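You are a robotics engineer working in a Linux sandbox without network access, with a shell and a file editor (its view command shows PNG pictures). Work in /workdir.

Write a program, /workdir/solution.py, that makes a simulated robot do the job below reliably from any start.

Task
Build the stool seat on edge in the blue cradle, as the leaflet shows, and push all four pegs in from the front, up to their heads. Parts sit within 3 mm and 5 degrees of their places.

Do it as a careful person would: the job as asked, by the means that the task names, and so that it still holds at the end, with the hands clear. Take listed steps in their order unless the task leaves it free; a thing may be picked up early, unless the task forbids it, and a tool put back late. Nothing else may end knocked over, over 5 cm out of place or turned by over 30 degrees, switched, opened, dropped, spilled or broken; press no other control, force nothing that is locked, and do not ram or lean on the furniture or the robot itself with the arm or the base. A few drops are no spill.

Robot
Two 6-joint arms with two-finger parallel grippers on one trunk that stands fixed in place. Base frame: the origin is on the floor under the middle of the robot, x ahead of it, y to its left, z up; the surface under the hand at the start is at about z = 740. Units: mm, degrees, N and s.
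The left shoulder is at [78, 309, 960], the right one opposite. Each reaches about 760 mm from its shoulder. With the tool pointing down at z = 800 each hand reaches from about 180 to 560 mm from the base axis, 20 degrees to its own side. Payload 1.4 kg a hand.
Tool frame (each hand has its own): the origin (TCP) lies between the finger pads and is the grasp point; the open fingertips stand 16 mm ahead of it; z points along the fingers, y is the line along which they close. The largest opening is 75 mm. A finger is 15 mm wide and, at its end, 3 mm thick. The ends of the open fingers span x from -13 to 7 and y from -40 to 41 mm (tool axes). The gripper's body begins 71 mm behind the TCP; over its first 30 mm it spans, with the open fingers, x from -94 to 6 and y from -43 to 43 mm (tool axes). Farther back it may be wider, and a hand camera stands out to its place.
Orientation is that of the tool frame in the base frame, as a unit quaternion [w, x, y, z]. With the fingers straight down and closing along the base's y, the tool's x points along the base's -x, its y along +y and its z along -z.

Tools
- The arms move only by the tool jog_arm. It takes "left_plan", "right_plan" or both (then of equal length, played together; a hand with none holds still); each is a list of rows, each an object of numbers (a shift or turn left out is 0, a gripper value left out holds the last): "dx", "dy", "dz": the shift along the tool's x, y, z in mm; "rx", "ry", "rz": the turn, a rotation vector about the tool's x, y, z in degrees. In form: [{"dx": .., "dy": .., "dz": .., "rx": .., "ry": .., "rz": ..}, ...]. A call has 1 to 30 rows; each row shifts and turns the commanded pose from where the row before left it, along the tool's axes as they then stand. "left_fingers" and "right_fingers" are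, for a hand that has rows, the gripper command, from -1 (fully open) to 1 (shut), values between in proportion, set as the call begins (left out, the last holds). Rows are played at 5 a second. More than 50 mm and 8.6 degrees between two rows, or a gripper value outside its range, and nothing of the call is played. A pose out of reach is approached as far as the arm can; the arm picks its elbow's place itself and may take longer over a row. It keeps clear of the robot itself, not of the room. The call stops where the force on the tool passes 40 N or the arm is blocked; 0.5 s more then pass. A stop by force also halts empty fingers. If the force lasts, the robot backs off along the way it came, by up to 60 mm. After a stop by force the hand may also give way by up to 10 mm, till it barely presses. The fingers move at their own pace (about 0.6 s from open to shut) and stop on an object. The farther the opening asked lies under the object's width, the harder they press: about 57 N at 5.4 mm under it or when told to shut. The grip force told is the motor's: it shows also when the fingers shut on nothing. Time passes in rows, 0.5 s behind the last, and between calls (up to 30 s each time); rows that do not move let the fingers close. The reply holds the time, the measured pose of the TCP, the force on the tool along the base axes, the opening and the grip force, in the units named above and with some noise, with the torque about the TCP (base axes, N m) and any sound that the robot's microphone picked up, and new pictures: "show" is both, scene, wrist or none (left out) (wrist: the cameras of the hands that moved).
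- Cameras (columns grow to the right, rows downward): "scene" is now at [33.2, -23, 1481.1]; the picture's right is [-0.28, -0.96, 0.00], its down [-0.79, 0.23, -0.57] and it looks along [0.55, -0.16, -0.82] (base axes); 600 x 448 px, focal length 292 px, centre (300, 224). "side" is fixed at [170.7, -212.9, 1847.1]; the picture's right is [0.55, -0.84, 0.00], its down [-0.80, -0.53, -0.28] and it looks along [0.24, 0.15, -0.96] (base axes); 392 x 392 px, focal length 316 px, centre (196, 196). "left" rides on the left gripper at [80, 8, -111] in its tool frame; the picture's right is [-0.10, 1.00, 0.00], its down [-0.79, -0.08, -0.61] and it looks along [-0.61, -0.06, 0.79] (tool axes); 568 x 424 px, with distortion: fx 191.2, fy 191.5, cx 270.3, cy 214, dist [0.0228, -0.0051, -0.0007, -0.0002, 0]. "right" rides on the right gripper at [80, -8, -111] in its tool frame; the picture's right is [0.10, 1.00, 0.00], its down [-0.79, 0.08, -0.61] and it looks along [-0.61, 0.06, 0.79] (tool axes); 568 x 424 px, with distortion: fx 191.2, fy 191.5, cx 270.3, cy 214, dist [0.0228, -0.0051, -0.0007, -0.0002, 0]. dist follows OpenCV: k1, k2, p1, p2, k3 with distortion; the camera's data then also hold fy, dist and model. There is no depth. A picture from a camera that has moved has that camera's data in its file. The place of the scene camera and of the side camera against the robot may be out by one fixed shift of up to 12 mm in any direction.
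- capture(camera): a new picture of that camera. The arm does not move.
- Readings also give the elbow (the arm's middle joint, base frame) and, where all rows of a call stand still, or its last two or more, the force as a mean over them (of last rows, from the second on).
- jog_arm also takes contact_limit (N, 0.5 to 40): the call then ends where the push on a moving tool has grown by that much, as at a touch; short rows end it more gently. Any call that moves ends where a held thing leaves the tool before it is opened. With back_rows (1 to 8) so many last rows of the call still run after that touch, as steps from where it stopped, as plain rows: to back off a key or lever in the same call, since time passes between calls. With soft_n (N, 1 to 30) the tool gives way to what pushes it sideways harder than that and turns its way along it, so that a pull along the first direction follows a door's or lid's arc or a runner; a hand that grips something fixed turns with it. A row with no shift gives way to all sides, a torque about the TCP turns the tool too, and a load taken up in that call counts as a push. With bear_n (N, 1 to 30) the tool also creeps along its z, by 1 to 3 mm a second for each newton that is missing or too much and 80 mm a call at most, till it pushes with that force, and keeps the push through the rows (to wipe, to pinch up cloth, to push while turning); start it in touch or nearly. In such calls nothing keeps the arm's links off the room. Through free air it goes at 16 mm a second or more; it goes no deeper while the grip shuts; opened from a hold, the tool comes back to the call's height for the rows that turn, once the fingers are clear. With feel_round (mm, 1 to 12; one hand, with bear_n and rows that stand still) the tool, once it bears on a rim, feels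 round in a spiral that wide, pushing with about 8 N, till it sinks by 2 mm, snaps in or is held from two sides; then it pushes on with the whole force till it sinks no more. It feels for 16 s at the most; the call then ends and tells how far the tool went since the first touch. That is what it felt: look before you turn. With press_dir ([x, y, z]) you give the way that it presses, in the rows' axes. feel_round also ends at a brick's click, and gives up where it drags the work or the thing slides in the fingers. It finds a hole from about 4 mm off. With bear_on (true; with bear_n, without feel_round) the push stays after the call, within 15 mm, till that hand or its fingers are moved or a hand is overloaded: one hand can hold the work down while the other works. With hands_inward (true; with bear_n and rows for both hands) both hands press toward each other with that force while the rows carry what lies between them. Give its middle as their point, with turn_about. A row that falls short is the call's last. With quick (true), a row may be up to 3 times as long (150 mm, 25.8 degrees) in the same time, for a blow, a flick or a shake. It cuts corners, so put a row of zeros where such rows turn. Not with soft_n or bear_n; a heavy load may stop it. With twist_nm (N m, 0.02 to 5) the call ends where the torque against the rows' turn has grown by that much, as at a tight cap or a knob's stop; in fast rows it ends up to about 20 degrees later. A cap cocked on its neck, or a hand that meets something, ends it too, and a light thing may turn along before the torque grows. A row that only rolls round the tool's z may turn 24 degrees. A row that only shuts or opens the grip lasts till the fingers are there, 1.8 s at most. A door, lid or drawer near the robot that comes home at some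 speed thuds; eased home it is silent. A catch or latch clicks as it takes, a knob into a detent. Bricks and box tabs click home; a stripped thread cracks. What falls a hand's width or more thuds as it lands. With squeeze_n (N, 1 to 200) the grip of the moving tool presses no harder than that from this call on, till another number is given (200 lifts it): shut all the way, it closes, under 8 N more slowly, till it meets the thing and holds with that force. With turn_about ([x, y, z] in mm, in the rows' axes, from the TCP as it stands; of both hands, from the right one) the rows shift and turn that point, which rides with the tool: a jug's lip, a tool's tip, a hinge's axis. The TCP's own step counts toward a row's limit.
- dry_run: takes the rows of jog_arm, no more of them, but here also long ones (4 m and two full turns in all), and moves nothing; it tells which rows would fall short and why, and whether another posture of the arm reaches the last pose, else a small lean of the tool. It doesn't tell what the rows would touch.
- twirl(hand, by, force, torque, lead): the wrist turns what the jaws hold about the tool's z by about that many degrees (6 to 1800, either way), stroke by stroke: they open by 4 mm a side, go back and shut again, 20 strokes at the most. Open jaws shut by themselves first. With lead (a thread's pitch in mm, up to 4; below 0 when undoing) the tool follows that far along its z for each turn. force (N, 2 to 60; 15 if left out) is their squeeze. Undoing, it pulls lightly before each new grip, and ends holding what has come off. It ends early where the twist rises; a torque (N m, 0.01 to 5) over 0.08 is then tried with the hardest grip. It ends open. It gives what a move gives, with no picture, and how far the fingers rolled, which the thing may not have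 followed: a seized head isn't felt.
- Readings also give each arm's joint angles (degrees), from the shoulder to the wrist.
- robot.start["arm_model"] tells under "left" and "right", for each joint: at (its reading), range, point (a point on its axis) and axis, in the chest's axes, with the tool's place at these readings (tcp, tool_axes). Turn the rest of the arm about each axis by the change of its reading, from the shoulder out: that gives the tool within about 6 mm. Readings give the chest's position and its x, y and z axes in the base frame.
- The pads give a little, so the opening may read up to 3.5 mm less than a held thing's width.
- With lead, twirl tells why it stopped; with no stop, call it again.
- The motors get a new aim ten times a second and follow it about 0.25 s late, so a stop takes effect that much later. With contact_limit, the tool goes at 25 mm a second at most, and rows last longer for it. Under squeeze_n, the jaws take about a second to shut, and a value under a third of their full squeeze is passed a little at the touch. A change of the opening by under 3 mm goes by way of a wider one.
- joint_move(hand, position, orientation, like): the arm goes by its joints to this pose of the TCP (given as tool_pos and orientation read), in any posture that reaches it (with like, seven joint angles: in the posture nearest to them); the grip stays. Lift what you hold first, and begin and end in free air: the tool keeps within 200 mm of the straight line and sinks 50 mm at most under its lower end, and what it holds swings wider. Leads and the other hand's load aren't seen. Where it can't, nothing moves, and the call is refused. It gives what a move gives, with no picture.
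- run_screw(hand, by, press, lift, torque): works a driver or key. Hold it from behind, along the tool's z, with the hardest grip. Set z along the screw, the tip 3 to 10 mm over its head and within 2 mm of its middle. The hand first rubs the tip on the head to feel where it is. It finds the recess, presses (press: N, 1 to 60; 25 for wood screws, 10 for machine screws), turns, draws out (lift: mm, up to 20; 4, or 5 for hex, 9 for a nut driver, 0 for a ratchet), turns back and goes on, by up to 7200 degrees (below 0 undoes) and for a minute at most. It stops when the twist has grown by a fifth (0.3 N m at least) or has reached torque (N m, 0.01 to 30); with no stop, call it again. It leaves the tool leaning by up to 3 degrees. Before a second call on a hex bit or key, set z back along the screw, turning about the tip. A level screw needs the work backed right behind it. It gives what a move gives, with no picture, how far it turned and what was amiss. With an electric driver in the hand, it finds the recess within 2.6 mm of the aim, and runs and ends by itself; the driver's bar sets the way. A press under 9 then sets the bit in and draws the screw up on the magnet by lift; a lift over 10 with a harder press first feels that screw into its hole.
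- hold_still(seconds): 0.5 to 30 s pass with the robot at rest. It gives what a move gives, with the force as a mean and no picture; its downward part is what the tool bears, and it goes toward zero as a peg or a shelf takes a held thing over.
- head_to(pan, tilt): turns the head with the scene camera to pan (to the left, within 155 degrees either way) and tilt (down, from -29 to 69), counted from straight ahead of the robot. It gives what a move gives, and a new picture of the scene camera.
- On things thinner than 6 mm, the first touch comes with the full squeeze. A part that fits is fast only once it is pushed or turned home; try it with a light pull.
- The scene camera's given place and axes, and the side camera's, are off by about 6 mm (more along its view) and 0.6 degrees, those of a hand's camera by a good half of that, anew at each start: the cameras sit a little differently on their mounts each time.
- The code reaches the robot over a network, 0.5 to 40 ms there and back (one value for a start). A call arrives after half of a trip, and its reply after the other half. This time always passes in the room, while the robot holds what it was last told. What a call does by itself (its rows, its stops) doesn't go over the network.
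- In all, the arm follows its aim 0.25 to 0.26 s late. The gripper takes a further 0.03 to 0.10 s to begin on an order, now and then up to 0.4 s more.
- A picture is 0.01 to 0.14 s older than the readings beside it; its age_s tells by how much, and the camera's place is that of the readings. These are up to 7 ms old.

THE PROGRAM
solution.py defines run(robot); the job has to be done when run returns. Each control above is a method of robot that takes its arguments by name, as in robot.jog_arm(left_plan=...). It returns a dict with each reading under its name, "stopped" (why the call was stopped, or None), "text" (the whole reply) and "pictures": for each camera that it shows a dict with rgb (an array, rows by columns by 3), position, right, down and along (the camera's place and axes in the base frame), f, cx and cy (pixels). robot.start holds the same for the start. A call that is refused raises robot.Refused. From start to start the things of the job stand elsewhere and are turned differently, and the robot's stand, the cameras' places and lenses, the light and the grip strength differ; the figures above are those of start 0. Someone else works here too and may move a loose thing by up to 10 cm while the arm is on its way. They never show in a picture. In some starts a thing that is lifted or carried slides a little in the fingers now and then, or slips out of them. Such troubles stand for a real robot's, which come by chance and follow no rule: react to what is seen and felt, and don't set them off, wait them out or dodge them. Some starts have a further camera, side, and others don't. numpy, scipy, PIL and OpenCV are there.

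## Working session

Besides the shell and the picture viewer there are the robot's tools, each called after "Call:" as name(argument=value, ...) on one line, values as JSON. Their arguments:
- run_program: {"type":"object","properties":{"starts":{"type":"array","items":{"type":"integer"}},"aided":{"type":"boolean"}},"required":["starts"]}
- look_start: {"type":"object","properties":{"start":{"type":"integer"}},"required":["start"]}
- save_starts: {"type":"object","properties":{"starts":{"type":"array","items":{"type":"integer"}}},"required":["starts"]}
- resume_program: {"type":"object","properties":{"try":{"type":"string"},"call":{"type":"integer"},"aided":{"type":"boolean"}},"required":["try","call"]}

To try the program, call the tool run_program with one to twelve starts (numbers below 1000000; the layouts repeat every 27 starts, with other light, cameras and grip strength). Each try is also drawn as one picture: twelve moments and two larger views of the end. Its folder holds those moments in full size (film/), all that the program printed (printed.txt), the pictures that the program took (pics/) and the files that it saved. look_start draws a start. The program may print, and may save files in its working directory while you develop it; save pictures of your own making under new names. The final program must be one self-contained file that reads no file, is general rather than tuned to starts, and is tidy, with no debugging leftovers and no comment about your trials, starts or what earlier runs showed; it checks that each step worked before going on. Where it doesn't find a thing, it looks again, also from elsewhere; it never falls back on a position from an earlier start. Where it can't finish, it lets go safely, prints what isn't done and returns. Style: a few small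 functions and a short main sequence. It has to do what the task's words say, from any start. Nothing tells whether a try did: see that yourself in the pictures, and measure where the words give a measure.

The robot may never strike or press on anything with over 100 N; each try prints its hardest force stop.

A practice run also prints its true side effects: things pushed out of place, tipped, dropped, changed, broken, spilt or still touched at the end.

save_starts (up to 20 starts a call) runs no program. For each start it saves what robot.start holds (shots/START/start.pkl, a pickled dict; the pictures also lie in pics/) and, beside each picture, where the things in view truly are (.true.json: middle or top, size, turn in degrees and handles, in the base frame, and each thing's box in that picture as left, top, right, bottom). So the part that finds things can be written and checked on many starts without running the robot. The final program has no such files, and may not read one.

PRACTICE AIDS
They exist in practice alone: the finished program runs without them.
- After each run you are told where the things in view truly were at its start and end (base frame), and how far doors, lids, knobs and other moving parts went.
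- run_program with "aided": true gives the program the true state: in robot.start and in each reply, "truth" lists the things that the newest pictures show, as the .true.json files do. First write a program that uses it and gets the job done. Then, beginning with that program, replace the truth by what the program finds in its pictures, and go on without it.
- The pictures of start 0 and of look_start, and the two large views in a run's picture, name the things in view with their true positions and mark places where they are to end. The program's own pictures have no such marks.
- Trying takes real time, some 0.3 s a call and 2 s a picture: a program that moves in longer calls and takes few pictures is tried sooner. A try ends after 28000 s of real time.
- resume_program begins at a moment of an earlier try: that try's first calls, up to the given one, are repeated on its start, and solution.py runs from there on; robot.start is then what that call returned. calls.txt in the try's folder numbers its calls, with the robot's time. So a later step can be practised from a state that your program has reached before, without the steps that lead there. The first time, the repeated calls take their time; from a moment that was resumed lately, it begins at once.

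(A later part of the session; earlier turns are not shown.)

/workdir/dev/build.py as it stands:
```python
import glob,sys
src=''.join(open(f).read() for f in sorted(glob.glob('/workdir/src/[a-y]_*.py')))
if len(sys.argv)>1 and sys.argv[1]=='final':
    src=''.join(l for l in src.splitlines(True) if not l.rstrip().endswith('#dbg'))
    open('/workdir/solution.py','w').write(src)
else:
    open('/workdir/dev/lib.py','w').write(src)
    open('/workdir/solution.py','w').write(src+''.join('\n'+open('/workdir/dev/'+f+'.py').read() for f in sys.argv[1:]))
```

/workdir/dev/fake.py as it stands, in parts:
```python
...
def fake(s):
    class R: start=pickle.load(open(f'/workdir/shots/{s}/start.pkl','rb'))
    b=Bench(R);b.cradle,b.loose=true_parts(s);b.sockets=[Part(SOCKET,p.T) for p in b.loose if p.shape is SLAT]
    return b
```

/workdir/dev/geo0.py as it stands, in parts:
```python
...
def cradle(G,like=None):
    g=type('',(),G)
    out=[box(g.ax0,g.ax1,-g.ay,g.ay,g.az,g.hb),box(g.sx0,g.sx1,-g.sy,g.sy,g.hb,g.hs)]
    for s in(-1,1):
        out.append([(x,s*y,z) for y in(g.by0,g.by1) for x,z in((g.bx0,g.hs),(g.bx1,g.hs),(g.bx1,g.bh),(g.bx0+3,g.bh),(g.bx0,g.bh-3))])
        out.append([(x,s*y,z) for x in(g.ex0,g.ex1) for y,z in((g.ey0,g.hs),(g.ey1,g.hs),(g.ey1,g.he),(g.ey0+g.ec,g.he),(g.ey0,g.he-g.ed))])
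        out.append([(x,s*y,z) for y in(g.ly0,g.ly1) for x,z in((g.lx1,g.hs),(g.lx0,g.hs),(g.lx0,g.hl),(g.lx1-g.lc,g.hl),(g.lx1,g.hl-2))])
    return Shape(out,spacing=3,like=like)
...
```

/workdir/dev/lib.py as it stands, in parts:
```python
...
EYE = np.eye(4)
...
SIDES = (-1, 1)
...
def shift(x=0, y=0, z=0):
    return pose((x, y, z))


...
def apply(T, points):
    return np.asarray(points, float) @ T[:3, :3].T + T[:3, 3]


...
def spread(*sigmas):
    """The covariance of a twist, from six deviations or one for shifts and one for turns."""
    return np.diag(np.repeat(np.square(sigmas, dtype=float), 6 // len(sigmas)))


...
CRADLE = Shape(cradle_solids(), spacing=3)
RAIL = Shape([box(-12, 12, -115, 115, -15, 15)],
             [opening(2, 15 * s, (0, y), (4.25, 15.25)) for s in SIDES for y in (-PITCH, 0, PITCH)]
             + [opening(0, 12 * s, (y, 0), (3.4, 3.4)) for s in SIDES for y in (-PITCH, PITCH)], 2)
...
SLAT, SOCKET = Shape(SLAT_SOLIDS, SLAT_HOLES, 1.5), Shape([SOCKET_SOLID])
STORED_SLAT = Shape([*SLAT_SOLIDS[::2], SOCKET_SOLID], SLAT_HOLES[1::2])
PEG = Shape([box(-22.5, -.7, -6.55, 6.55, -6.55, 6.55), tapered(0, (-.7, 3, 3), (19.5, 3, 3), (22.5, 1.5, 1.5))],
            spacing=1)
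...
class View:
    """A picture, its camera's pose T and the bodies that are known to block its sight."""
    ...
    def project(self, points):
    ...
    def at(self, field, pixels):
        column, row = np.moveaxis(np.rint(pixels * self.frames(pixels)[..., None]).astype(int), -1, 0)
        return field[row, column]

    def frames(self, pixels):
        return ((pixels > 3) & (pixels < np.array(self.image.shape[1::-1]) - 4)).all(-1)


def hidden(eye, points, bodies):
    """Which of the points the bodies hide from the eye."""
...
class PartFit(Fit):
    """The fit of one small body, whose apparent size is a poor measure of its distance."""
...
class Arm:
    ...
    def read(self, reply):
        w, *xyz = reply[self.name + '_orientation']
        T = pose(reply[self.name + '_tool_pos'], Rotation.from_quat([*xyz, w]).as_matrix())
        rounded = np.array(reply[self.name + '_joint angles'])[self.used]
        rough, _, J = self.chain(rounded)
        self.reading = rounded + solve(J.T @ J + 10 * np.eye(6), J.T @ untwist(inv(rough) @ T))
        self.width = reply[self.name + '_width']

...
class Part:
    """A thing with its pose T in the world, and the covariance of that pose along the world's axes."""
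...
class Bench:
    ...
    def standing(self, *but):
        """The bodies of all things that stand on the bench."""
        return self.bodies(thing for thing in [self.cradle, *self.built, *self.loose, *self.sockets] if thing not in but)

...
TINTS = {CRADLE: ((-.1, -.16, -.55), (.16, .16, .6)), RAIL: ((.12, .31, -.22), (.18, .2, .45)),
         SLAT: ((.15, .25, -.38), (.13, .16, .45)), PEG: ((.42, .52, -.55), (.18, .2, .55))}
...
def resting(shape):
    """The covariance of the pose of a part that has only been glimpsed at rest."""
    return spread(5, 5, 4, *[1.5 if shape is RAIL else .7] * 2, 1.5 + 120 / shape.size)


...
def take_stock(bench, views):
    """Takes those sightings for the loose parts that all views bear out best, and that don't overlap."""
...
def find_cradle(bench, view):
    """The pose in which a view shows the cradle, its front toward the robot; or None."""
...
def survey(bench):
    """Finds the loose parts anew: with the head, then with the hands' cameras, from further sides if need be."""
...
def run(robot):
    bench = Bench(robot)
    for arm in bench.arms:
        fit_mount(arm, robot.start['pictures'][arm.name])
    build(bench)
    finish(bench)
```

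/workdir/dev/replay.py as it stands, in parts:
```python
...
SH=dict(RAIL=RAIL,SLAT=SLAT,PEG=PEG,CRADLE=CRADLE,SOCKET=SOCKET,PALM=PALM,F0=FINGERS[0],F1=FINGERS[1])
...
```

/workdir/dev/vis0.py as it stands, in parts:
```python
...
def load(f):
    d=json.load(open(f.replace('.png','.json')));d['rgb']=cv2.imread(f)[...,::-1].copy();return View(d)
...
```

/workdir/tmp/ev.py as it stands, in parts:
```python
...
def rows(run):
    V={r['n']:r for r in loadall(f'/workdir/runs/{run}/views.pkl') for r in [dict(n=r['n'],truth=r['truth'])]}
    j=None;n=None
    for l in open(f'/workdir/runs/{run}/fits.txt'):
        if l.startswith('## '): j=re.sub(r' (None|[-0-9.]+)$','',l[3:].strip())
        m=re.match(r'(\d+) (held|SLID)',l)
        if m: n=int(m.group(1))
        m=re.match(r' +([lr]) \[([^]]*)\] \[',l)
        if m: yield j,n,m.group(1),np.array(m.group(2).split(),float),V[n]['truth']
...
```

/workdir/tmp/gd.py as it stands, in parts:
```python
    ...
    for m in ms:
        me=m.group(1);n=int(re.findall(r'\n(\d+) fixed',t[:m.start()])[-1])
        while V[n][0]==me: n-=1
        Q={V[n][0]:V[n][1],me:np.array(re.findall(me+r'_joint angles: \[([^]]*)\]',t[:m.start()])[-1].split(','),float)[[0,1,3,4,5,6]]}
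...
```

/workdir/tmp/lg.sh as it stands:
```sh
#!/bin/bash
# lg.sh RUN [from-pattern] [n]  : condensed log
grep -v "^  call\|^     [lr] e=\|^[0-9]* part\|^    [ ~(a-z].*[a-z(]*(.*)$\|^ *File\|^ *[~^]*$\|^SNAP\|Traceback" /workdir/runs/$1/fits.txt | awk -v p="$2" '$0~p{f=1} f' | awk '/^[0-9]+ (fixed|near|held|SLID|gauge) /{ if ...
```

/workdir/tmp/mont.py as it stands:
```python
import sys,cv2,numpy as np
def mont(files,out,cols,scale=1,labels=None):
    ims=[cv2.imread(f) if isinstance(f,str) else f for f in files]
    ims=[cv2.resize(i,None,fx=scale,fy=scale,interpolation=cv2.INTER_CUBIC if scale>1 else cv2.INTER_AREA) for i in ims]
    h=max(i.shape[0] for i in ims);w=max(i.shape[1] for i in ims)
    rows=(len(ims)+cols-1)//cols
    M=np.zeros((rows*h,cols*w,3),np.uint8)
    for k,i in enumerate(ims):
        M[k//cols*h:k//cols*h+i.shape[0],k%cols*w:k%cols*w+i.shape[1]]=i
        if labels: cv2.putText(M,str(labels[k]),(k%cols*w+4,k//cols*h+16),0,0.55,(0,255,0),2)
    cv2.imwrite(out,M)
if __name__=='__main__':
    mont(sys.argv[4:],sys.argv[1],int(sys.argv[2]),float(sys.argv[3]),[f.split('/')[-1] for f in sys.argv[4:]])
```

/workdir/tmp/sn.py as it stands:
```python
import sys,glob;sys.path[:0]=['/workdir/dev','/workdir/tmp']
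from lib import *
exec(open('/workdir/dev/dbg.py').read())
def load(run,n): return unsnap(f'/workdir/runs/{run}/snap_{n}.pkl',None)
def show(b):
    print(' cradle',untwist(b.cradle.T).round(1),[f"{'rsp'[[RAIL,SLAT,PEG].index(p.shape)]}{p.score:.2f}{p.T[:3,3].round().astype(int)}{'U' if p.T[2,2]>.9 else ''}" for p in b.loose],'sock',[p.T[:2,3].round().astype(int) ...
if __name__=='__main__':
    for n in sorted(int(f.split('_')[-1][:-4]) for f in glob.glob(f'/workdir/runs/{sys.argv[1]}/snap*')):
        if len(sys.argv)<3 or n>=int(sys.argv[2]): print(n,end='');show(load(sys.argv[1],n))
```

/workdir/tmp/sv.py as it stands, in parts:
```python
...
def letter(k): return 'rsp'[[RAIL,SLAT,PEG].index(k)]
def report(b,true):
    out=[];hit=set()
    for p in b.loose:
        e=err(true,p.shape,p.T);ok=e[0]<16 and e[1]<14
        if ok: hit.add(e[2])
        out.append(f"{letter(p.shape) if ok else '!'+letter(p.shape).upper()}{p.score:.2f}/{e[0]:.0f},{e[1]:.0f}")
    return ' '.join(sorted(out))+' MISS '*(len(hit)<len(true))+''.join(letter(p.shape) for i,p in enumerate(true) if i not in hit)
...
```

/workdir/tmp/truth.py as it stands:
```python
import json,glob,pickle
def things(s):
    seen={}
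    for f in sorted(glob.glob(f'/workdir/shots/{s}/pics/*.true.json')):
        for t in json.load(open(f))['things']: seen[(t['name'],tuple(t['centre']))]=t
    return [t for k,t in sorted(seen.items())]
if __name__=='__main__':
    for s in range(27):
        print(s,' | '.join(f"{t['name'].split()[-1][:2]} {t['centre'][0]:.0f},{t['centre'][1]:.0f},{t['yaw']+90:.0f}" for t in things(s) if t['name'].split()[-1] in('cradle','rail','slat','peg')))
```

```bash
cd /workdir; export OMP_NUM_THREADS=1 OPENBLAS_NUM_THREADS=1; python3 tmp/sn.py 042_start64 | cut -c1-330; tmp/lg.sh 042_start64 "" 70 240 | grep -v "^[0-9]* f[0-9./]*$" | head -60; ls runs/042_start64/pics | head -30; cat tmp/sv.py
```

```text
34 cradle [552.9 -65.8 740.    0.    0.   -0.8] ['s0.56[442 266 861]U', 'r0.66[ 520 -353  764]U', 's0.37[430 496 859]U', 's0.33[519 272 861]U', 'r0.45[ 513 -479  763]U', 'p0.44[ 465 -288  754]U', 'p0.41[ 562 -280  756]U', 'p0.31[576 166 756]U'] sock [[442, 266], [430, 496], [519, 272]]
67 cradle [552.9 -65.8 740.    0.    0.   -0.8] ['s0.56[442 266 861]U', 's0.37[430 496 859]U', 's0.33[519 272 861]U', 'r0.45[ 513 -479  763]U', 'p0.44[ 465 -288  754]U', 'p0.41[ 562 -280  756]U', 'p0.31[576 166 756]U'] sock [[442, 266], [430, 496], [519, 272]]
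71 cradle [552.9 -65.8 740.    0.    0.   -0.8] ['s0.56[442 266 861]U', 's0.37[430 496 859]U', 's0.33[519 272 861]U', 'r0.45[ 513 -479  763]U', 'p0.44[ 465 -288  754]U', 'p0.41[ 562 -280  756]U', 'p0.31[576 166 756]U'] sock [[442, 266], [430, 496], [519, 272]]
125 cradle [552.9 -65.8 740.    0.    0.   -0.8] ['s0.52[598 278 859]U', 's0.40[520 271 860]U', 'r0.54[ 514 -478  762]U', 'p0.53[ 464 -290  757]U', 'p0.45[ 563 -280  756]U'] sock [[598, 278], [441, 263], [520, 271]]
129 cradle [552.9 -65.8 740.    0.    0.   -0.8] ['s0.52[598 278 859]U', 's0.40[520 271 860]U', 'r0.54[ 514 -478  762]U', 'p0.53[ 464 -290  757]U', 'p0.45[ 563 -280  756]U'] sock [[598, 278], [441, 263], [520, 271]]
153 cradle [552.9 -65.8 740.    0.    0.   -0.8] ['s0.49[533 236 860]U', 'p0.52[ 465 -289  755]U', 'p0.46[ 563 -279  755]U', 'r0.43[ 515 -477  760]U', 'p0.38[504 119 755]U'] sock [[441, 263], [535, 235]]
205 cradle [552.9 -65.8 740.    0.    0.   -0.8] ['s0.49[609 249 858]U', 'r0.56[ 515 -477  762]U', 'p0.55[ 465 -289  753]U', 'p0.38[ 563 -279  755]U', 'p0.35[503 119 756]U'] sock [[441, 263], [531, 236], [609, 249]]
242 cradle [552.9 -65.8 740.    0.    0.   -0.8] ['r0.56[ 515 -477  762]U', 'p0.55[ 465 -289  753]U', 'p0.38[ 563 -279  755]U', 'p0.35[503 119 756]U'] sock [[441, 263], [531, 236], [609, 249]]
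288 cradle [552.9 -65.8 740.    0.    0.   -0.8] ['p0.55[ 465 -289  753]U', 'p0.38[ 563 -279  755]U', 'p0.35[503 119 756]U'] sock [[441, 263], [531, 236], [609, 249]]
331 cradle [552.9 -65.8 740.    0.    0.   -0.8] ['p0.55[ 465 -289  753]U', 'p0.38[ 563 -279  755]U'] sock [[441, 263], [531, 236], [609, 249]]
346 cradle [552.9 -65.8 740.    0.    0.   -0.8] ['p0.55[ 465 -289  753]U', 'p0.38[ 563 -279  755]U'] sock [[441, 263], [531, 236], [609, 249]]
377 cradle [552.9 -65.8 740.    0.    0.   -0.8] ['p0.55[ 465 -289  753]U'] sock [[441, 263], [531, 236], [609, 249]]
390 cradle [552.9 -65.8 740.    0.    0.   -0.8] ['p0.55[ 465 -289  753]U'] sock [[441, 263], [531, 236], [609, 249]]
417 cradle [552.9 -65.8 740.    0.    0.   -0.8] [] sock [[441, 263], [531, 236], [609, 249]]
432 cradle [552.9 -65.8 740.    0.    0.   -0.8] [] sock [[441, 263], [531, 236], [609, 249]]
454 cradle [552.9 -65.8 740.    0.    0.   -0.8] [] sock [[441, 263], [531, 236], [609, 249]]
518 cradle [552.9 -65.8 740.    0.    0.   -0.8] [] sock [[441, 263], [531, 236], [609, 249]]
 |cradle [np.float64(0.84), np.float64(0.37), np.float64(0.73)]1 f0.86/486
14 f0.82/366 |## bottom rail None |pick 1.2 right [ 520.3 -353.47 763.99] [ 0. 0. 5. -107.28 107.28 33.83]
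15 f0.71/491 |sight True 0.44 [ 519.12 -354.8 765.56] [0.79 0.29 0.95 0.94 0.19 0.06]
16 f0.66/433 |sight True 0.3 [ 518.89 -355.65 765.45] [0.69 0.23 0.52 0.76 0.11 0.05]
17 f0.69/346 |sight True 0.25 [ 518.89 -355.9 765.73] [0.69 0.18 0.3 0.47 0.07 0.04] |miss [ 1.3 0.9 0.5 -0.6 0.5 0.7]
18 f0.70/425 h0.86/186 |picked [-1.1 -0. -1.1 0.2 -0.3 -0.2] |effort 0.5 False
19 f0.79/178 h0.86/186 | r [-3.3 -0.8 47. 0.1 0.9 0.2] [47.2 3.8] sway [0. 0. 0. 0.]
20 f0.79/174 h0.86/186 | r [ 0.6 0.1 29.4 0.1 -0.2 -0.2] [29.4 1. ] sway [0. 0. 0. 0.]
21 f0.79/172 h0.88/186 | r [ 0.6 0.9 21.9 0. -0.5 0.3] [22. 1.1] sway [0. 0. 0. 0.] | push 22.0 0 aside 1.1 [0. 0. 0.] rail[ 3 -1 71]2
22 f0.80/170 h0.89/186 | r [ 0.1 1.6 15.5 -0.1 -0.4 0.4] [15.7 1.5] sway [0. 0. 0. 0.] | push 15.7 0 aside 1.5 [0. 0. 0.] rail[ 3 -1 65]2
23 f0.81/169 h0.89/186 | r [ 0.2 1.9 15.2 -0.1 -0.5 0.4] [15.3 1.8] sway [0. 0. 0. 0.] | push 15.3 1 aside 1.8 [0. 0. 0.] rail[ 3 -1 64]2
24 f0.82/165 S0.89/197 | r [-0.1 3. 7.9 3.3 0.1 0. ] [12.9 4. ] sway [0. 0. 0. 0.] | push 12.9 0 aside 4.0 [0. 0. 0.] rail[ 3 -2 57]3
25 f0.85/164 h0.89/196 | r [-0.5 1.1 5. 0.4 -0.2 0.1] [5.6 1.2] sway [0. 0. 0. 0.] | push 5.6 0 aside 1.2 [0. 0. 0.] rail[ 3 -4 54]1
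26 f0.83/164 h0.89/196 | r [ 0. 1.1 3.1 0.3 -0.1 -0.1] [3.6 1.2] sway [0. 0. 0. 0.] | push 3.6 0 aside 1.2 [0. 0. 0.] rail[ 3 -4 52]1
27 f0.83/163 h0.89/196 | r [ 0.1 1.3 1.4 0.1 0.3 -0.1] [1.6 1.3] sway [0. 0. 0. 0.] | push 1.6 0 aside 1.3 [0. 0. 0.] rail[ 3 -4 50]1
28 f0.70/251 g0.94/214 | gauge right 0.3 sd 0.28 [ 0.2 0.2 0.2 -0.1 0.3 0. ] rail[ 4 -4 49]0 |## left slat None |pick 0.4 left [430.43 496.41 859.01] [ -4. 0. -23. 0. 112. 0.]
29 f0.74/150 |sight False 0.0 [430.43 496.41 859.01] [5.01 5.15 1.7 0.52 0.39 2.59] |!! .py", line 1557, in build |<run_path>.Setback: the part is not where it was |## left slat None |cradle [np.float64(0.85), np.float64(0.72), np.float64(0
35 f0.79/464 |pick 3.5 right [440.74 263.17 859.7 ] [ -4. 0. -11. 0. 106. 0.]
36 f0.65/302 |sight True 0.72 [443.76 263.75 861.99] [1.49 0.19 0.22 0.09 0.33 0.99]
37 f0.62/240 |sight True 0.67 [443.02 264.21 862.76] [0.98 0.14 0.26 0.07 0.25 0.55]
38 f0.62/152 |sight True 0.64 [442.91 264.08 862.31] [0.78 0.1 0.33 0.06 0.25 0.55] |miss [-0.8 3.9 -2.4 -0.3 -0.3 0.1]
39 f0.63/155 |sight True 0.68 [443.06 263.89 861.83] [0.75 0.11 0.32 0.06 0.24 0.55] |miss [-1.3 1.1 -0.1 0.3 -0.3 0.3]
40 f0.58/190 h0.69/225 |picked [ 1.6 -0. 0.5 0.7 1.6 0. ] |effort 0 False
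41 f0.66/113 n0.79/90
42 f0.67/464 n0.81/114
41 h0.79/249 | r [-6.8 0.3 36.9 -1.8 0.8 0.3] [37.4 8.5] sway [ 0.7 0. -0. 0.4]
42 h0.70/93 | l [-6.4 -0.2 36.6 -1.8 0.7 0.7] [37.1 8. ] sway [ 0.4 -0.2 0. 0.2]
43 f0.67/101 n0.84/80
44 f0.65/466 n0.81/116
43 h0.80/248 | r [-2.3 -1.1 34.9 -0.3 0. 0.3] [35. 2.4] sway [ 1.4 0.2 -0.1 0.6]
44 h0.69/84 | l [-1.3 -0.9 34.3 -0.4 0.2 0.1] [34.4 1.8] sway [ 0.2 -0.2 0. 0.2]
45 f0.74/218 n0.82/234
46 f0.62/461 n0.79/112
45 h0.79/227 | r [ 0.9 0.4 24.1 -0.1 0.2 -0.1] [24.1 0.5] sway [0. 0.2 0.1 0.2]
46 h0.70/90 | l [ 0.5 -0.1 23.4 -0. 0.1 0.4] [23.4 0.5] sway [ 1.1 -0.1 0.1 0.1] | push 23.4 0 aside 0.5 [0. 0. 0.] slat[ 2 68 167]1 rail[ 4 -4 49]0
47 f0.75/301 n0.81/300
48 f0.60/463 n0.79/108
47 h0.78/207 | r [ 0.1 0. 16.2 -0.2 0.1 0.1] [16.2 0.3] sway [0.1 0. 0. 0.1]
48 h0.73/89 | l [ 0.4 -0.4 15.6 -0. 0.2 0.2] [15.6 0.5] sway [ 1.4 -0.4 0.2 0.2] | push 15.6 0 aside 0.5 [0. 0. 0.] slat[ 3 68 160]1 rail[ 4 -4 49]0
49 f0.79/339 n0.84/309
50 f0.59/459 n0.78/105
49 h0.78/191 | r [ 0.3 0.2 11.4 -0.3 0.4 0.2] [11.5 0.4] sway [ 0. -0.1 0. 0.1]
50 h0.72/87 | l [ 0.6 -0.4 11. -0.2 0.2 0.1] [11.1 0.7] sway [ 1.4 -0.4 0.2 0.2] | push 11.1 0 aside 0.7 [0. 0. 0.] slat[ 3 68 155]1 rail[ 4 -4 49]0
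51 f0.63/449 n0.82/99 g0.70/129 | gauge left 1.8 sd 0.41 [ 0.9 -0. 1.8 -0.1 0.8 0.2] slat[ 3 68 144]0 rail[ 4 -4 49]0 |## middle slat None |pick 1.2 left [520.32 270.66 859.61] [ -4. 0. -23. 0. 112. 0.]
52 f0.63/529 |sight False 0.0 [520.32 270.66 859.61] [5.06 5.09 1.55 0.42 0.41 2.6 ] |!! .py", line 1557, in build |<run_path>.Setback: the part is not where it was |## middle slat None |cradle [np.float64(0.48), np.float64(0.66), np.float6
58 f0.68/352 |pick 0.8 left [534.84 235.48 858.56] [ -8. 0. -23. 0. 112. 0.]
59 f0.60/558 |sight False 0.11 [533.47 236.28 859.59] [1.4 0.22 0.39 0.08 0.33 0.84] |!! .py", line 1557, in build |<run_path>.Setback: the part is not where it was |## middle slat None |cradle [np.float64(0.79), np.float64(0.34), np.float6

000_left.json
000_left.png
000_right.json
000_right.png
000_scene.json
000_scene.png
000_side.json
000_side.png
001_scene.json
001_scene.png
004_left.json
004_left.png
007_left.json
007_left.png
009_left.json
009_left.png
012_left.json
012_left.png
015_left.json
015_left.png
019_right.json
019_right.png
022_right.json
022_right.png
025_right.json
025_right.png
027_right.json
027_right.png
031_right.json
031_right.png
import os,sys,pickle,time,glob; sys.path[:0]=['/workdir/dev','/workdir/tmp']
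import lib
from lib import *
from fake import true_parts,fake
from replay import draw,SH,loadall
from mont import mont
np.set_printoptions(suppress=True,precision=2,linewidth=200)
lib.note=lambda *a:None;lib.log=lambda *a:None
SH['STORED']=STORED_SLAT;NM={id(v):k for k,v in SH.items()}
SETS=[f'031_start{s}' for s in (39,41,42,43,44,45,47,48,50,51,53,56)]+[f'030_start{s}' for s in (27,31,33,36)]+[d.split('/')[-1] for d in sorted(glob.glob('/workdir/runs/032_start*'))]
def load(run):
    d=pickle.load(open(f'/workdir/runs/{run}/survey.pkl','rb'));s=int(run.split('start')[1])%27
    b=fake(s);true=b.loose;b.loose=[];b.sockets=[];views=[]
    for p in true: p.T=d['cradle']@inv(b.cradle.T)@p.T
    b.cradle=Part(CRADLE,d['cradle'])
    for r in d['views']:
        T=r['T'];v=View(dict(rgb=r['rgb'],position=T[:3,3],right=T[:3,0],down=T[:3,1],along=T[:3,2],f=r['focal'][0],fy=r['focal'][1],cx=r['centre'][0],cy=r['centre'][1],dist=r['dist']))
        v.blockers=[(SH[n],T) for n,T in r['blockers']];views.append(v)
    f=f'/workdir/tmp/cache_{run}.pkl'
    if not os.path.exists(f): pickle.dump([[(NM[id(p.kind)],NM[id(p.shape)],p.T,p.cov) for p in sightings(b,v)] for v in views],open(f,'wb'))
    for v,L in zip(views,pickle.load(open(f,'rb'))): 
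        v.sightings=[Sighting(SH[k],SH[n],T) for k,n,T,c in L]
        for x,l in zip(v.sightings,L): x.cov=l[3]
        v.sightings=[x for x in v.sightings if likeness(b,v,x)[0]>.2]
    return b,true,views
def err(true,kind,T):
    return min((norm(p.T[:3,3]-T[:3,3]),min(norm(untwist(inv(p.T@S)@T)[3:]) for S in SYMMETRIES[kind]),i) for i,p in enumerate(true) if p.shape is kind)
def letter(k): return 'rsp'[[RAIL,SLAT,PEG].index(k)]
def report(b,true):
    out=[];hit=set()
    for p in b.loose:
        e=err(true,p.shape,p.T);ok=e[0]<16 and e[1]<14
        if ok: hit.add(e[2])
        out.append(f"{letter(p.shape) if ok else '!'+letter(p.shape).upper()}{p.score:.2f}/{e[0]:.0f},{e[1]:.0f}")
    return ' '.join(sorted(out))+' MISS '*(len(hit)<len(true))+''.join(letter(p.shape) for i,p in enumerate(true) if i not in hit)
def job(run):
    b,true,views=load(run);out=[run[-2:]]
    for n in (1,3,4,5):
        t=time.time();take_stock(b,views[:n]);out.append(f'\n   {n} {time.time()-t:.0f}s '+report(b,true))
    return ' '.join(out)
if __name__=='__main__':
    from multiprocessing import Pool
    for r in Pool(2).imap(job,SETS): print(r,flush=True)
```

```bash
cd /workdir; ls runs/042_start64/pics | grep png | sed -n 11,30p | tr '\n' ' '; python3 tmp/mont.py tmp/m.png 3 1 runs/042_start64/pics/001_scene.png $(ls runs/042_start64/pics/*.png | sed -n '10p;15,19p'); python3 -c "
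import json,glob
s=set()
for f in glob.glob('/workdir/shots/10/pics/*true.json')+glob.glob('/workdir/shots/10/*true.json'):
    d=json.load(open(f))
    for t in (d if isinstance(d,list) else d.get('things',d)): s.add((t['name'],tuple(t.get('centre',t.get('middle',[])))))
print(sorted(s))"
```

```text
019_right.png 022_right.png 025_right.png 027_right.png 031_right.png 035_left.png 040_right.png 044_left.png 048_right.png 052_right.png 054_right.png 056_right.png 060_right.png 062_right.png 064_right.png 067_right.png 069_right.png 071_right.png 074_right.png 076_right.png [('mortised rail', (524.0, -484.0, 762.0)), ('mortised rail', (529.0, -359.0, 764.0)), ('parts board', (521.0, 222.0, 759.0)), ('parts board', (528.0, -354.0, 744.0)), ('seat slat', (437.0, 259.0, 859.0)), ('seat slat', (517.0, 267.0, 859.0)), ('seat slat', (596.0, 274.0, 859.0)), ('square peg', (471.0, -296.0, 756.0)), ('square peg', (478.0, 153.0, 756.0)), ('square peg', (570.0, -284.0, 756.0)), ('square peg', (577.0, 162.0, 756.0))]
```

View /workdir/tmp/m.png

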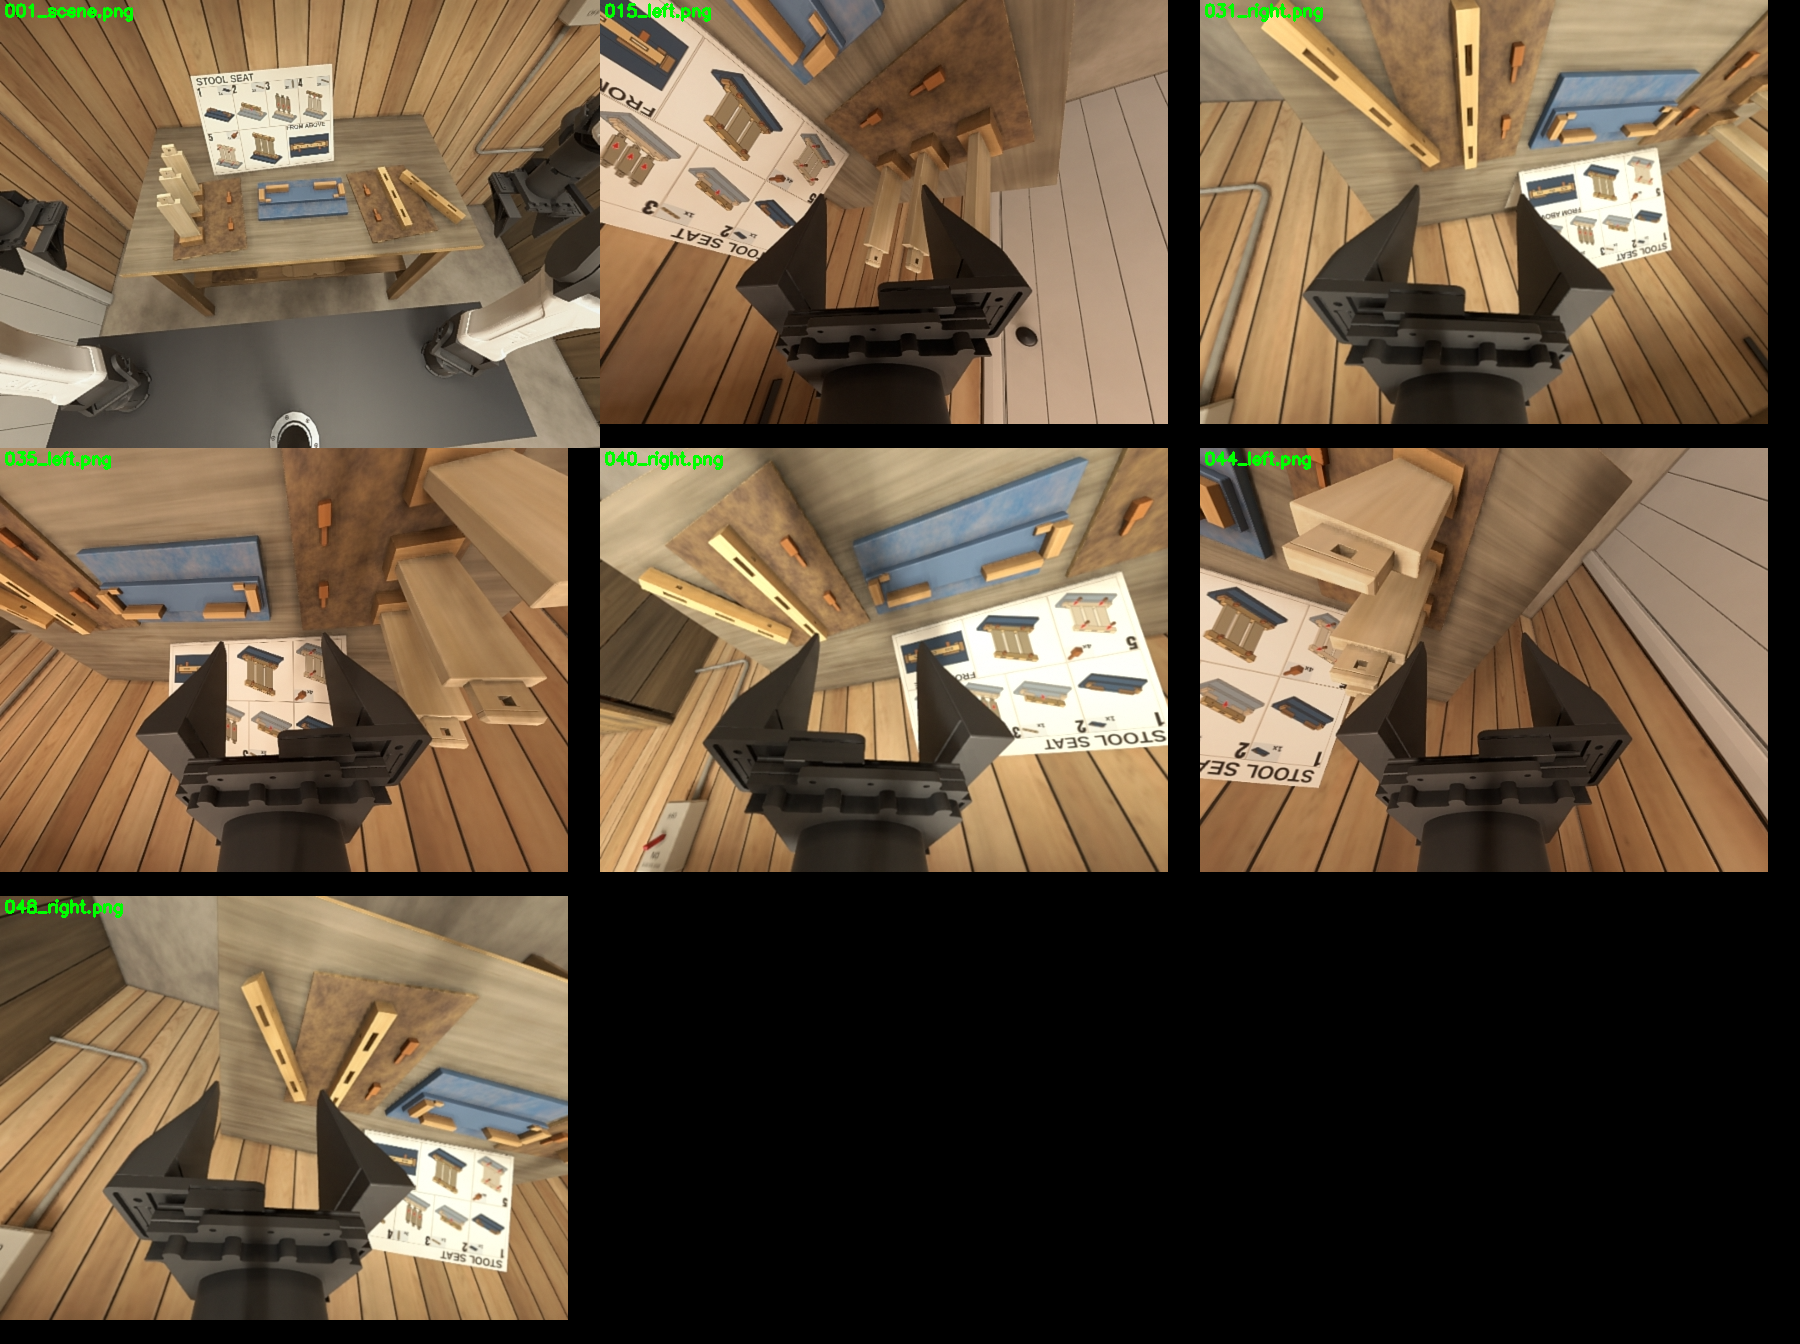

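```bash
cd /workdir; export OMP_NUM_THREADS=1 OPENBLAS_NUM_THREADS=1; python3 dev/build.py dbg; cat dev/fake.py; cat runs/042_start64/pics/001_scene.json; cat > tmp/mks.py <<'E'
"""make survey.pkl from ordinary runs"""
import sys,glob,json,os,re;sys.path[:0]=['/workdir/dev','/workdir/tmp']
import lib
from sn import *
from ev import loadall
from PIL import Image
lib.log=lambda *a:None
def mk(run):
    d=f'/workdir/runs/{run}';t=open(d+'/fits.txt').read();t=t[:t.index('## bottom')]
    last=int(re.findall(r'\n(\d+) fixed',t)[-1])
    b=load(run,min(int(f.split('_')[-1][:-4]) for f in glob.glob(d+'/snap*')));C=b.cradle.T
    R=[];f=open(d+'/views.pkl','rb')
    while 1:
        r=pickle.load(f)
        if r['n']>last: break
        if r['what']=='fixed': R.append(r)
    keep=[r for r,n in zip(R,R[1:]+[None]) if n is None or n['arm']!=r['arm']]
    p=sorted(glob.glob(d+'/pics/*_scene.png'))[1];pic=json.load(open(p[:-3]+'json'));pic['rgb']=np.array(Image.open(p).convert('RGB'))
    v=View(pic);b.built={};seen=find_cradle(b,v)
    V=[dict(rgb=pic['rgb'],T=C@inv(seen)@v.T,focal=v.focal,centre=v.centre,dist=v.distortion,blockers=[])]
    for r in keep:
        m=C@inv(r['bodies'][0][1]) if r['q']>.5 and r['w']>40 else EYE
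        V.append(dict(rgb=cv2.imdecode(r['jpg'],1),T=m@r['T'],focal=r['focal'],centre=r['centre'],dist=r['dist'],blockers=[(n,m@T) for n,T in r['blockers']]))
    pickle.dump(dict(cradle=C,views=V),open(d+'/survey.pkl','wb'));print(run,len(V))
for d in sorted(glob.glob('/workdir/runs/'+sys.argv[1]+'*')):
    if not os.path.exists(d+'/survey.pkl'):
        try: mk(d.split('/')[-1])
        except Exception as e: print(d,repr(e))
E
python3 tmp/mks.py 042; ls runs/*/survey.pkl | wc -l; ls runs | cut -c1-3 | uniq -c | tail -12 | tr '\n' ' '
```

```text
import sys,pickle,time; sys.path[:0]=['/workdir/dev','/workdir/tmp']
from lib import *
from truth import things
np.set_printoptions(suppress=True,precision=1,linewidth=200)
CR={8:(507,-20),9:(557,-70),10:(557,-70),11:(507,30),15:(507,80),16:(507,-70),17:(507,-20),18:(507,-20),19:(507,-70),21:(507,80),22:(507,30),26:(507,80)}
def true_parts(s):
    out=[];cr=None
    for t in things(s):
        k=t['name'].split()[-1];T=shift(*t['centre'])@turn(z=t['yaw']+90)
        if k=='cradle': cr=shift(0,0,-30)@T
        if k=='rail': out.append(Part(RAIL,T@turn(y=90*(t['tilt']>45))))
        if k=='slat': out.append(Part(SLAT,T))
        if k=='peg': out.append(Part(PEG,T))
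    return Part(CRADLE,cr if cr is not None else shift(*CR[s],740)),out
def fake(s):
    class R: start=pickle.load(open(f'/workdir/shots/{s}/start.pkl','rb'))
    b=Bench(R);b.cradle,b.loose=true_parts(s);b.sockets=[Part(SOCKET,p.T) for p in b.loose if p.shape is SLAT]
    return b
{"position": [30.1, -7.9, 1475.0], "right": [-0.1031, -0.9947, 0.0], "down": [-0.8554, 0.0886, -0.5103], "along": [0.5076, -0.0526, -0.86], "f": 274.6, "cx": 300.0, "cy": 224.0, "age_s": 0.094}042_start64 7
042_start65 7
042_start66 3
042_start67 3
042_start68 3
042_start69 3
042_start70 5
042_start71 5
43
     12 031       8 032       1 033       1 034       1 035       1 036       1 037       1 038       1 039       1 040       1 041       8 042 
```

```bash
cd /workdir; export OMP_NUM_THREADS=1 OPENBLAS_NUM_THREADS=1; cat > tmp/tn.py <<'E'
from sv import load,letter,report
import sv,glob,pickle,sys
from lib import *
from fake import fake
np.set_printoptions(suppress=True,precision=2,linewidth=200)
def raw(run):
    d=pickle.load(open(f'/workdir/runs/{run}/survey.pkl','rb'));s=int(run.split('start')[1])%27
    b=fake(s)
    for p in b.loose: p.T=d['cradle']@inv(b.cradle.T)@p.T
    b.sockets=[Part(SOCKET,p.T) for p in b.loose if p.shape is SLAT]
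    b.cradle=Part(CRADLE,d['cradle']);views=[]
    for r in d['views']:
        T=r['T'];v=View(dict(rgb=r['rgb'],position=T[:3,3],right=T[:3,0],down=T[:3,1],along=T[:3,2],f=r['focal'][0],fy=r['focal'][1],cx=r['centre'][0],cy=r['centre'][1],dist=r['dist']))
        v.blockers=[(sv.SH[n],T) for n,T in r['blockers']];views.append(v)
    return b,views
def tints(run):
    b,views=raw(run);out=[]
    for i,v in enumerate(views):
        def tint(pts,others):
            pts=pts[~hidden(v.T[:3,3],pts,others+v.blockers)];px=v.project(pts);px=px[v.frames(px)]
            return np.median(v.at(v.tint,px),0) if len(px)>4 else None
        C=b.cradle.T
        blue=tint(apply(C,[(x,y,20.2) for x in(-60,-45,-30) for y in range(-120,121,20)]),b.standing())
        org=tint(apply(C,[(x,s*y,z) for s in SIDES for x,y,z in [(19,50,60.1),(19,75,60.1),(19,100,60.1),(-10,127,50.1),(10,127,50.1),(0,127,50.1)]]),b.standing())
        for p in b.loose:
            q=Part(STORED_SLAT if p.shape is SLAT else p.shape,p.T,resting(p.shape));o=[(s,T) for s,T in b.standing(p) if norm((T-p.T)[:3,3])>1]
            fit=PartFit(v,q.shape,q.T,shift(*q.T[:3,3]),q.cov+spread(1,.4),o)
            if fit.weight<10 or fit.quality<.55: continue
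            t=tint(apply(fit.T,q.shape.core),o)
            if t is not None: out.append((run,i,letter(p.shape),t,blue,org,fit.quality,np.median(v.tint.reshape(-1,3),0)))
    return out
if __name__=='__main__':
    from multiprocessing import Pool
    R=[f.split('/')[-2] for f in sorted(glob.glob('/workdir/runs/*/survey.pkl'))]
    out=sum(Pool(2).map(tints,R),[]);pickle.dump(out,open('/workdir/tmp/tints.pkl','wb'))
E
cd tmp; time python3 tn.py; python3 - <<'E'
import pickle,numpy as np
np.set_printoptions(suppress=True,precision=2,linewidth=200)
O=pickle.load(open('/workdir/tmp/tints.pkl','rb'))
for k in 'rsp':
    S=[o for o in O if o[2]==k and o[4] is not None and o[5] is not None];t=np.array([o[3] for o in S]);b=np.array([o[4] for o in S]);g=np.array([o[5] for o in S]);m=np.array([o[7] for o in S])
    print(k,len(S),len([o for o in O if o[2]==k]),'mean',t.mean(0),'sd',t.std(0),'| -blue',(t-b).mean(0),(t-b).std(0),'| -org',(t-g).mean(0),(t-g).std(0),'| -med',(t-m).std(0))
for o in O:
    if o[0]=='042_start64': print(o[1:3],o[3],o[4],o[5],round(o[6],2))
E
```

```text
multiprocessing.pool.RemoteTraceback: 
"""
Traceback (most recent call last):
  File "/workdir/tmp/tn.py", line 17, in tints
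    b,views=raw(run);out=[]
            ~~~^^^^^
  File "/workdir/tmp/tn.py", line 9, in raw
    for p in b.loose: p.T=d['cradle']@inv(b.cradle.T)@p.T
                          ~^^^^^^^^^^
KeyError: 'cradle'
"""

The above exception was the direct cause of the following exception:

Traceback (most recent call last):
  File "/workdir/tmp/tn.py", line 35, in <module>
    out=sum(Pool(2).map(tints,R),[]);pickle.dump(out,open('/workdir/tmp/tints.pkl','wb'))
            ~~~~~~~~~~~^^^^^^^^^
KeyError: 'cradle'

real	0m36.586s
user	1m4.828s
sys	0m1.025s
Traceback (most recent call last):
  File "<stdin>", line 3, in <module>
FileNotFoundError: [Errno 2] No such file or directory: '/workdir/tmp/tints.pkl'
```

```bash
cd /workdir; export OMP_NUM_THREADS=1 OPENBLAS_NUM_THREADS=1; sed -i "s|glob.glob('/workdir/runs/\*/survey.pkl'))\]|glob.glob('/workdir/runs/*/survey.pkl')) if f.split('/')[-2]>='030']|" tmp/tn.py; cd tmp; time python3 tn.py; cat > tn2.py <<'E'
import pickle,numpy as np
np.set_printoptions(suppress=True,precision=2,linewidth=200)
O=pickle.load(open('/workdir/tmp/tints.pkl','rb'))
for k in 'rsp':
  for sc in (0,1):
    S=[o for o in O if o[2]==k and o[4] is not None and o[5] is not None and (o[1]==0)==sc];t=np.array([o[3] for o in S]);b=np.array([o[4] for o in S]);g=np.array([o[5] for o in S]);m=np.array([o[7] for o in S])
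    print(k,sc,len(S),len([o for o in O if o[2]==k]),'mean',t.mean(0),'sd',t.std(0),'| -blue',(t-b).mean(0),(t-b).std(0),'| -org',(t-g).mean(0),(t-g).std(0),'| -med',(t-m).std(0))
for o in O:
    if o[0]=='042_start64' and o[1]<4: print(o[1:3],o[3],o[4],o[5],round(o[6],2))
E
python3 tn2.py
```

```text
r 0 152 225 mean [ 0.19  0.39 -0.42] sd [0.11 0.11 0.34] | -blue [0.29 0.53 0.13] [0.11 0.11 0.29] | -org [-0.01  0.04 -0.15] [0.1 0.1 0.3] | -med [0.11 0.11 0.29]
r 1 63 225 mean [ 0.15  0.34 -0.32] sd [0.07 0.07 0.16] | -blue [0.26 0.5  0.27] [0.07 0.06 0.15] | -org [-0.04  0.04  0.02] [0.05 0.06 0.14] | -med [0.08 0.08 0.14]
s 0 156 273 mean [ 0.16  0.26 -0.48] sd [0.04 0.04 0.16] | -blue [0.26 0.41 0.11] [0.03 0.03 0.12] | -org [-0.05 -0.1  -0.16] [0.06 0.04 0.13] | -med [0.03 0.05 0.11]
s 1 96 273 mean [ 0.14  0.23 -0.39] sd [0.03 0.04 0.12] | -blue [0.24 0.39 0.21] [0.02 0.02 0.08] | -org [-0.06 -0.07 -0.05] [0.04 0.03 0.07] | -med [0.04 0.05 0.06]
p 0 313 340 mean [ 0.48  0.57 -0.96] sd [0.05 0.07 0.28] | -blue [ 0.57  0.72 -0.39] [0.05 0.06 0.26] | -org [ 0.27  0.21 -0.66] [0.07 0.06 0.27] | -med [0.05 0.06 0.25]
p 1 12 340 mean [ 0.43  0.51 -0.84] sd [0.03 0.04 0.09] | -blue [ 0.53  0.65 -0.18] [0.01 0.02 0.07] | -org [ 0.2   0.17 -0.45] [0.01 0.02 0.06] | -med [0.03 0.04 0.09]
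(0, 'r') [ 0.3   0.59 -0.69] [-0.11 -0.09 -0.66] [ 0.23  0.39 -0.39] 0.91
(0, 'r') [ 0.19  0.43 -0.38] [-0.11 -0.09 -0.66] [ 0.23  0.39 -0.39] 0.75
(0, 's') [ 0.14  0.29 -0.41] [-0.11 -0.09 -0.66] [ 0.23  0.39 -0.39] 0.77
(0, 's') [ 0.15  0.33 -0.46] [-0.11 -0.09 -0.66] [ 0.23  0.39 -0.39] 0.69
(0, 's') [ 0.16  0.32 -0.4 ] [-0.11 -0.09 -0.66] [ 0.23  0.39 -0.39] 0.69
(1, 's') [ 0.25  0.37 -0.74] None [ 0.36  0.53 -0.63] 0.7
(1, 's') [ 0.28  0.41 -0.86] None [ 0.36  0.53 -0.63] 0.65
(1, 's') [ 0.27  0.42 -0.88] None [ 0.36  0.53 -0.63] 0.66
(1, 'p') [ 0.6   0.75 -1.2 ] None [ 0.36  0.53 -0.63] 0.82
(1, 'p') [ 0.61  0.77 -1.39] None [ 0.36  0.53 -0.63] 0.77
(2, 'r') [ 0.23  0.5  -0.31] [-0.11 -0.08 -0.52] [ 0.22  0.41 -0.22] 0.94
(2, 'r') [ 0.17  0.42 -0.19] [-0.11 -0.08 -0.52] [ 0.22  0.41 -0.22] 0.84
(2, 's') [ 0.16  0.33 -0.41] [-0.11 -0.08 -0.52] [ 0.22  0.41 -0.22] 0.66
(2, 'p') [ 0.47  0.62 -0.77] [-0.11 -0.08 -0.52] [ 0.22  0.41 -0.22] 0.79
(2, 'p') [ 0.52  0.79 -1.29] [-0.11 -0.08 -0.52] [ 0.22  0.41 -0.22] 0.82
(2, 'p') [ 0.44  0.63 -0.74] [-0.11 -0.08 -0.52] [ 0.22  0.41 -0.22] 0.86
(2, 'p') [ 0.51  0.74 -1.25] [-0.11 -0.08 -0.52] [ 0.22  0.41 -0.22] 0.69
(3, 'r') [ 0.41  0.62 -1.03] [-0.02 -0.05 -0.73] [ 0.33  0.48 -0.44] 0.81
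(3, 's') [ 0.25  0.37 -0.59] [-0.02 -0.05 -0.73] [ 0.33  0.48 -0.44] 0.64
(3, 's') [ 0.27  0.4  -0.69] [-0.02 -0.05 -0.73] [ 0.33  0.48 -0.44] 0.61
(3, 's') [ 0.27  0.43 -0.74] [-0.02 -0.05 -0.73] [ 0.33  0.48 -0.44] 0.71
(3, 'p') [ 0.71  0.95 -1.83] [-0.02 -0.05 -0.73] [ 0.33  0.48 -0.44] 0.75
(3, 'p') [ 0.56  0.68 -0.97] [-0.02 -0.05 -0.73] [ 0.33  0.48 -0.44] 0.87
(3, 'p') [ 0.65  0.88 -1.5 ] [-0.02 -0.05 -0.73] [ 0.33  0.48 -0.44] 0.76
(3, 'p') [ 0.59  0.69 -1.1 ] [-0.02 -0.05 -0.73] [ 0.33  0.48 -0.44] 0.84
real	0m33.894s
user	1m3.188s
sys	0m0.694s
```

```bash
cd /workdir/tmp; export OMP_NUM_THREADS=1 OPENBLAS_NUM_THREADS=1; cat > sv2.py <<'E'
import sys,glob,time,pickle
from tn import raw
from sv import report
import lib
from lib import *
V=sys.argv[1]
if V in 'bc':
    TINTS.update({RAIL:((.17,.36,-.35),(.2,.22,.6)),SLAT:((.17,.28,-.48),(.15,.17,.5)),PEG:((.5,.6,-.95),(.2,.24,.75))})
if V=='c':
    TINTS.update({RAIL:((.16,.35,-.35),(.18,.2,.55)),SLAT:((.16,.26,-.46),(.12,.14,.45)),PEG:((.48,.57,-.93),(.17,.2,.7))})
TINTS[STORED_SLAT]=TINTS[SLAT]
def job(run):
    b,views=raw(run);true=b.loose;b.loose=[];b.sockets=[];out=[run[-2:]]
    if V=='c':
        for v in views:
            d=[]
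            for pts,nom in (([(x,y,20.2) for x in(-60,-45,-30) for y in range(-120,121,20)],(-.1,-.15,-.58)),([(x,s*y,z) for s in SIDES for x,y,z in [(19,50,60.1),(19,75,60.1),(19,100,60.1),(-10,127,50.1),(10,127,50.1),(0,127,50.1)]],(.21,.35,-.32))):
                pts=apply(b.cradle.T,pts);pts=pts[~hidden(v.T[:3,3],pts,b.standing()+v.blockers)];px=v.project(pts);px=px[v.frames(px)]
                d+=list(v.at(v.tint,px)-nom)
            if len(d)>3: v.tint=v.tint-np.median(d,0)
    for n in (1,3,5):
        take_stock(b,views[:n])
        if n>1: out.append(f'\n   {n} '+report(b,true))
    return ' '.join(out)
from multiprocessing import Pool
R=[f.split('/')[-2] for f in sorted(glob.glob('/workdir/runs/*/survey.pkl')) if f.split('/')[-2]>='030']
for r in Pool(2).imap(job,R): print(r,flush=True)
E
(for v in a b c; do python3 sv2.py $v > sv_$v.txt 2>&1; done) > /dev/null 2>&1 &
sleep 1; echo started
```

```text
started
```

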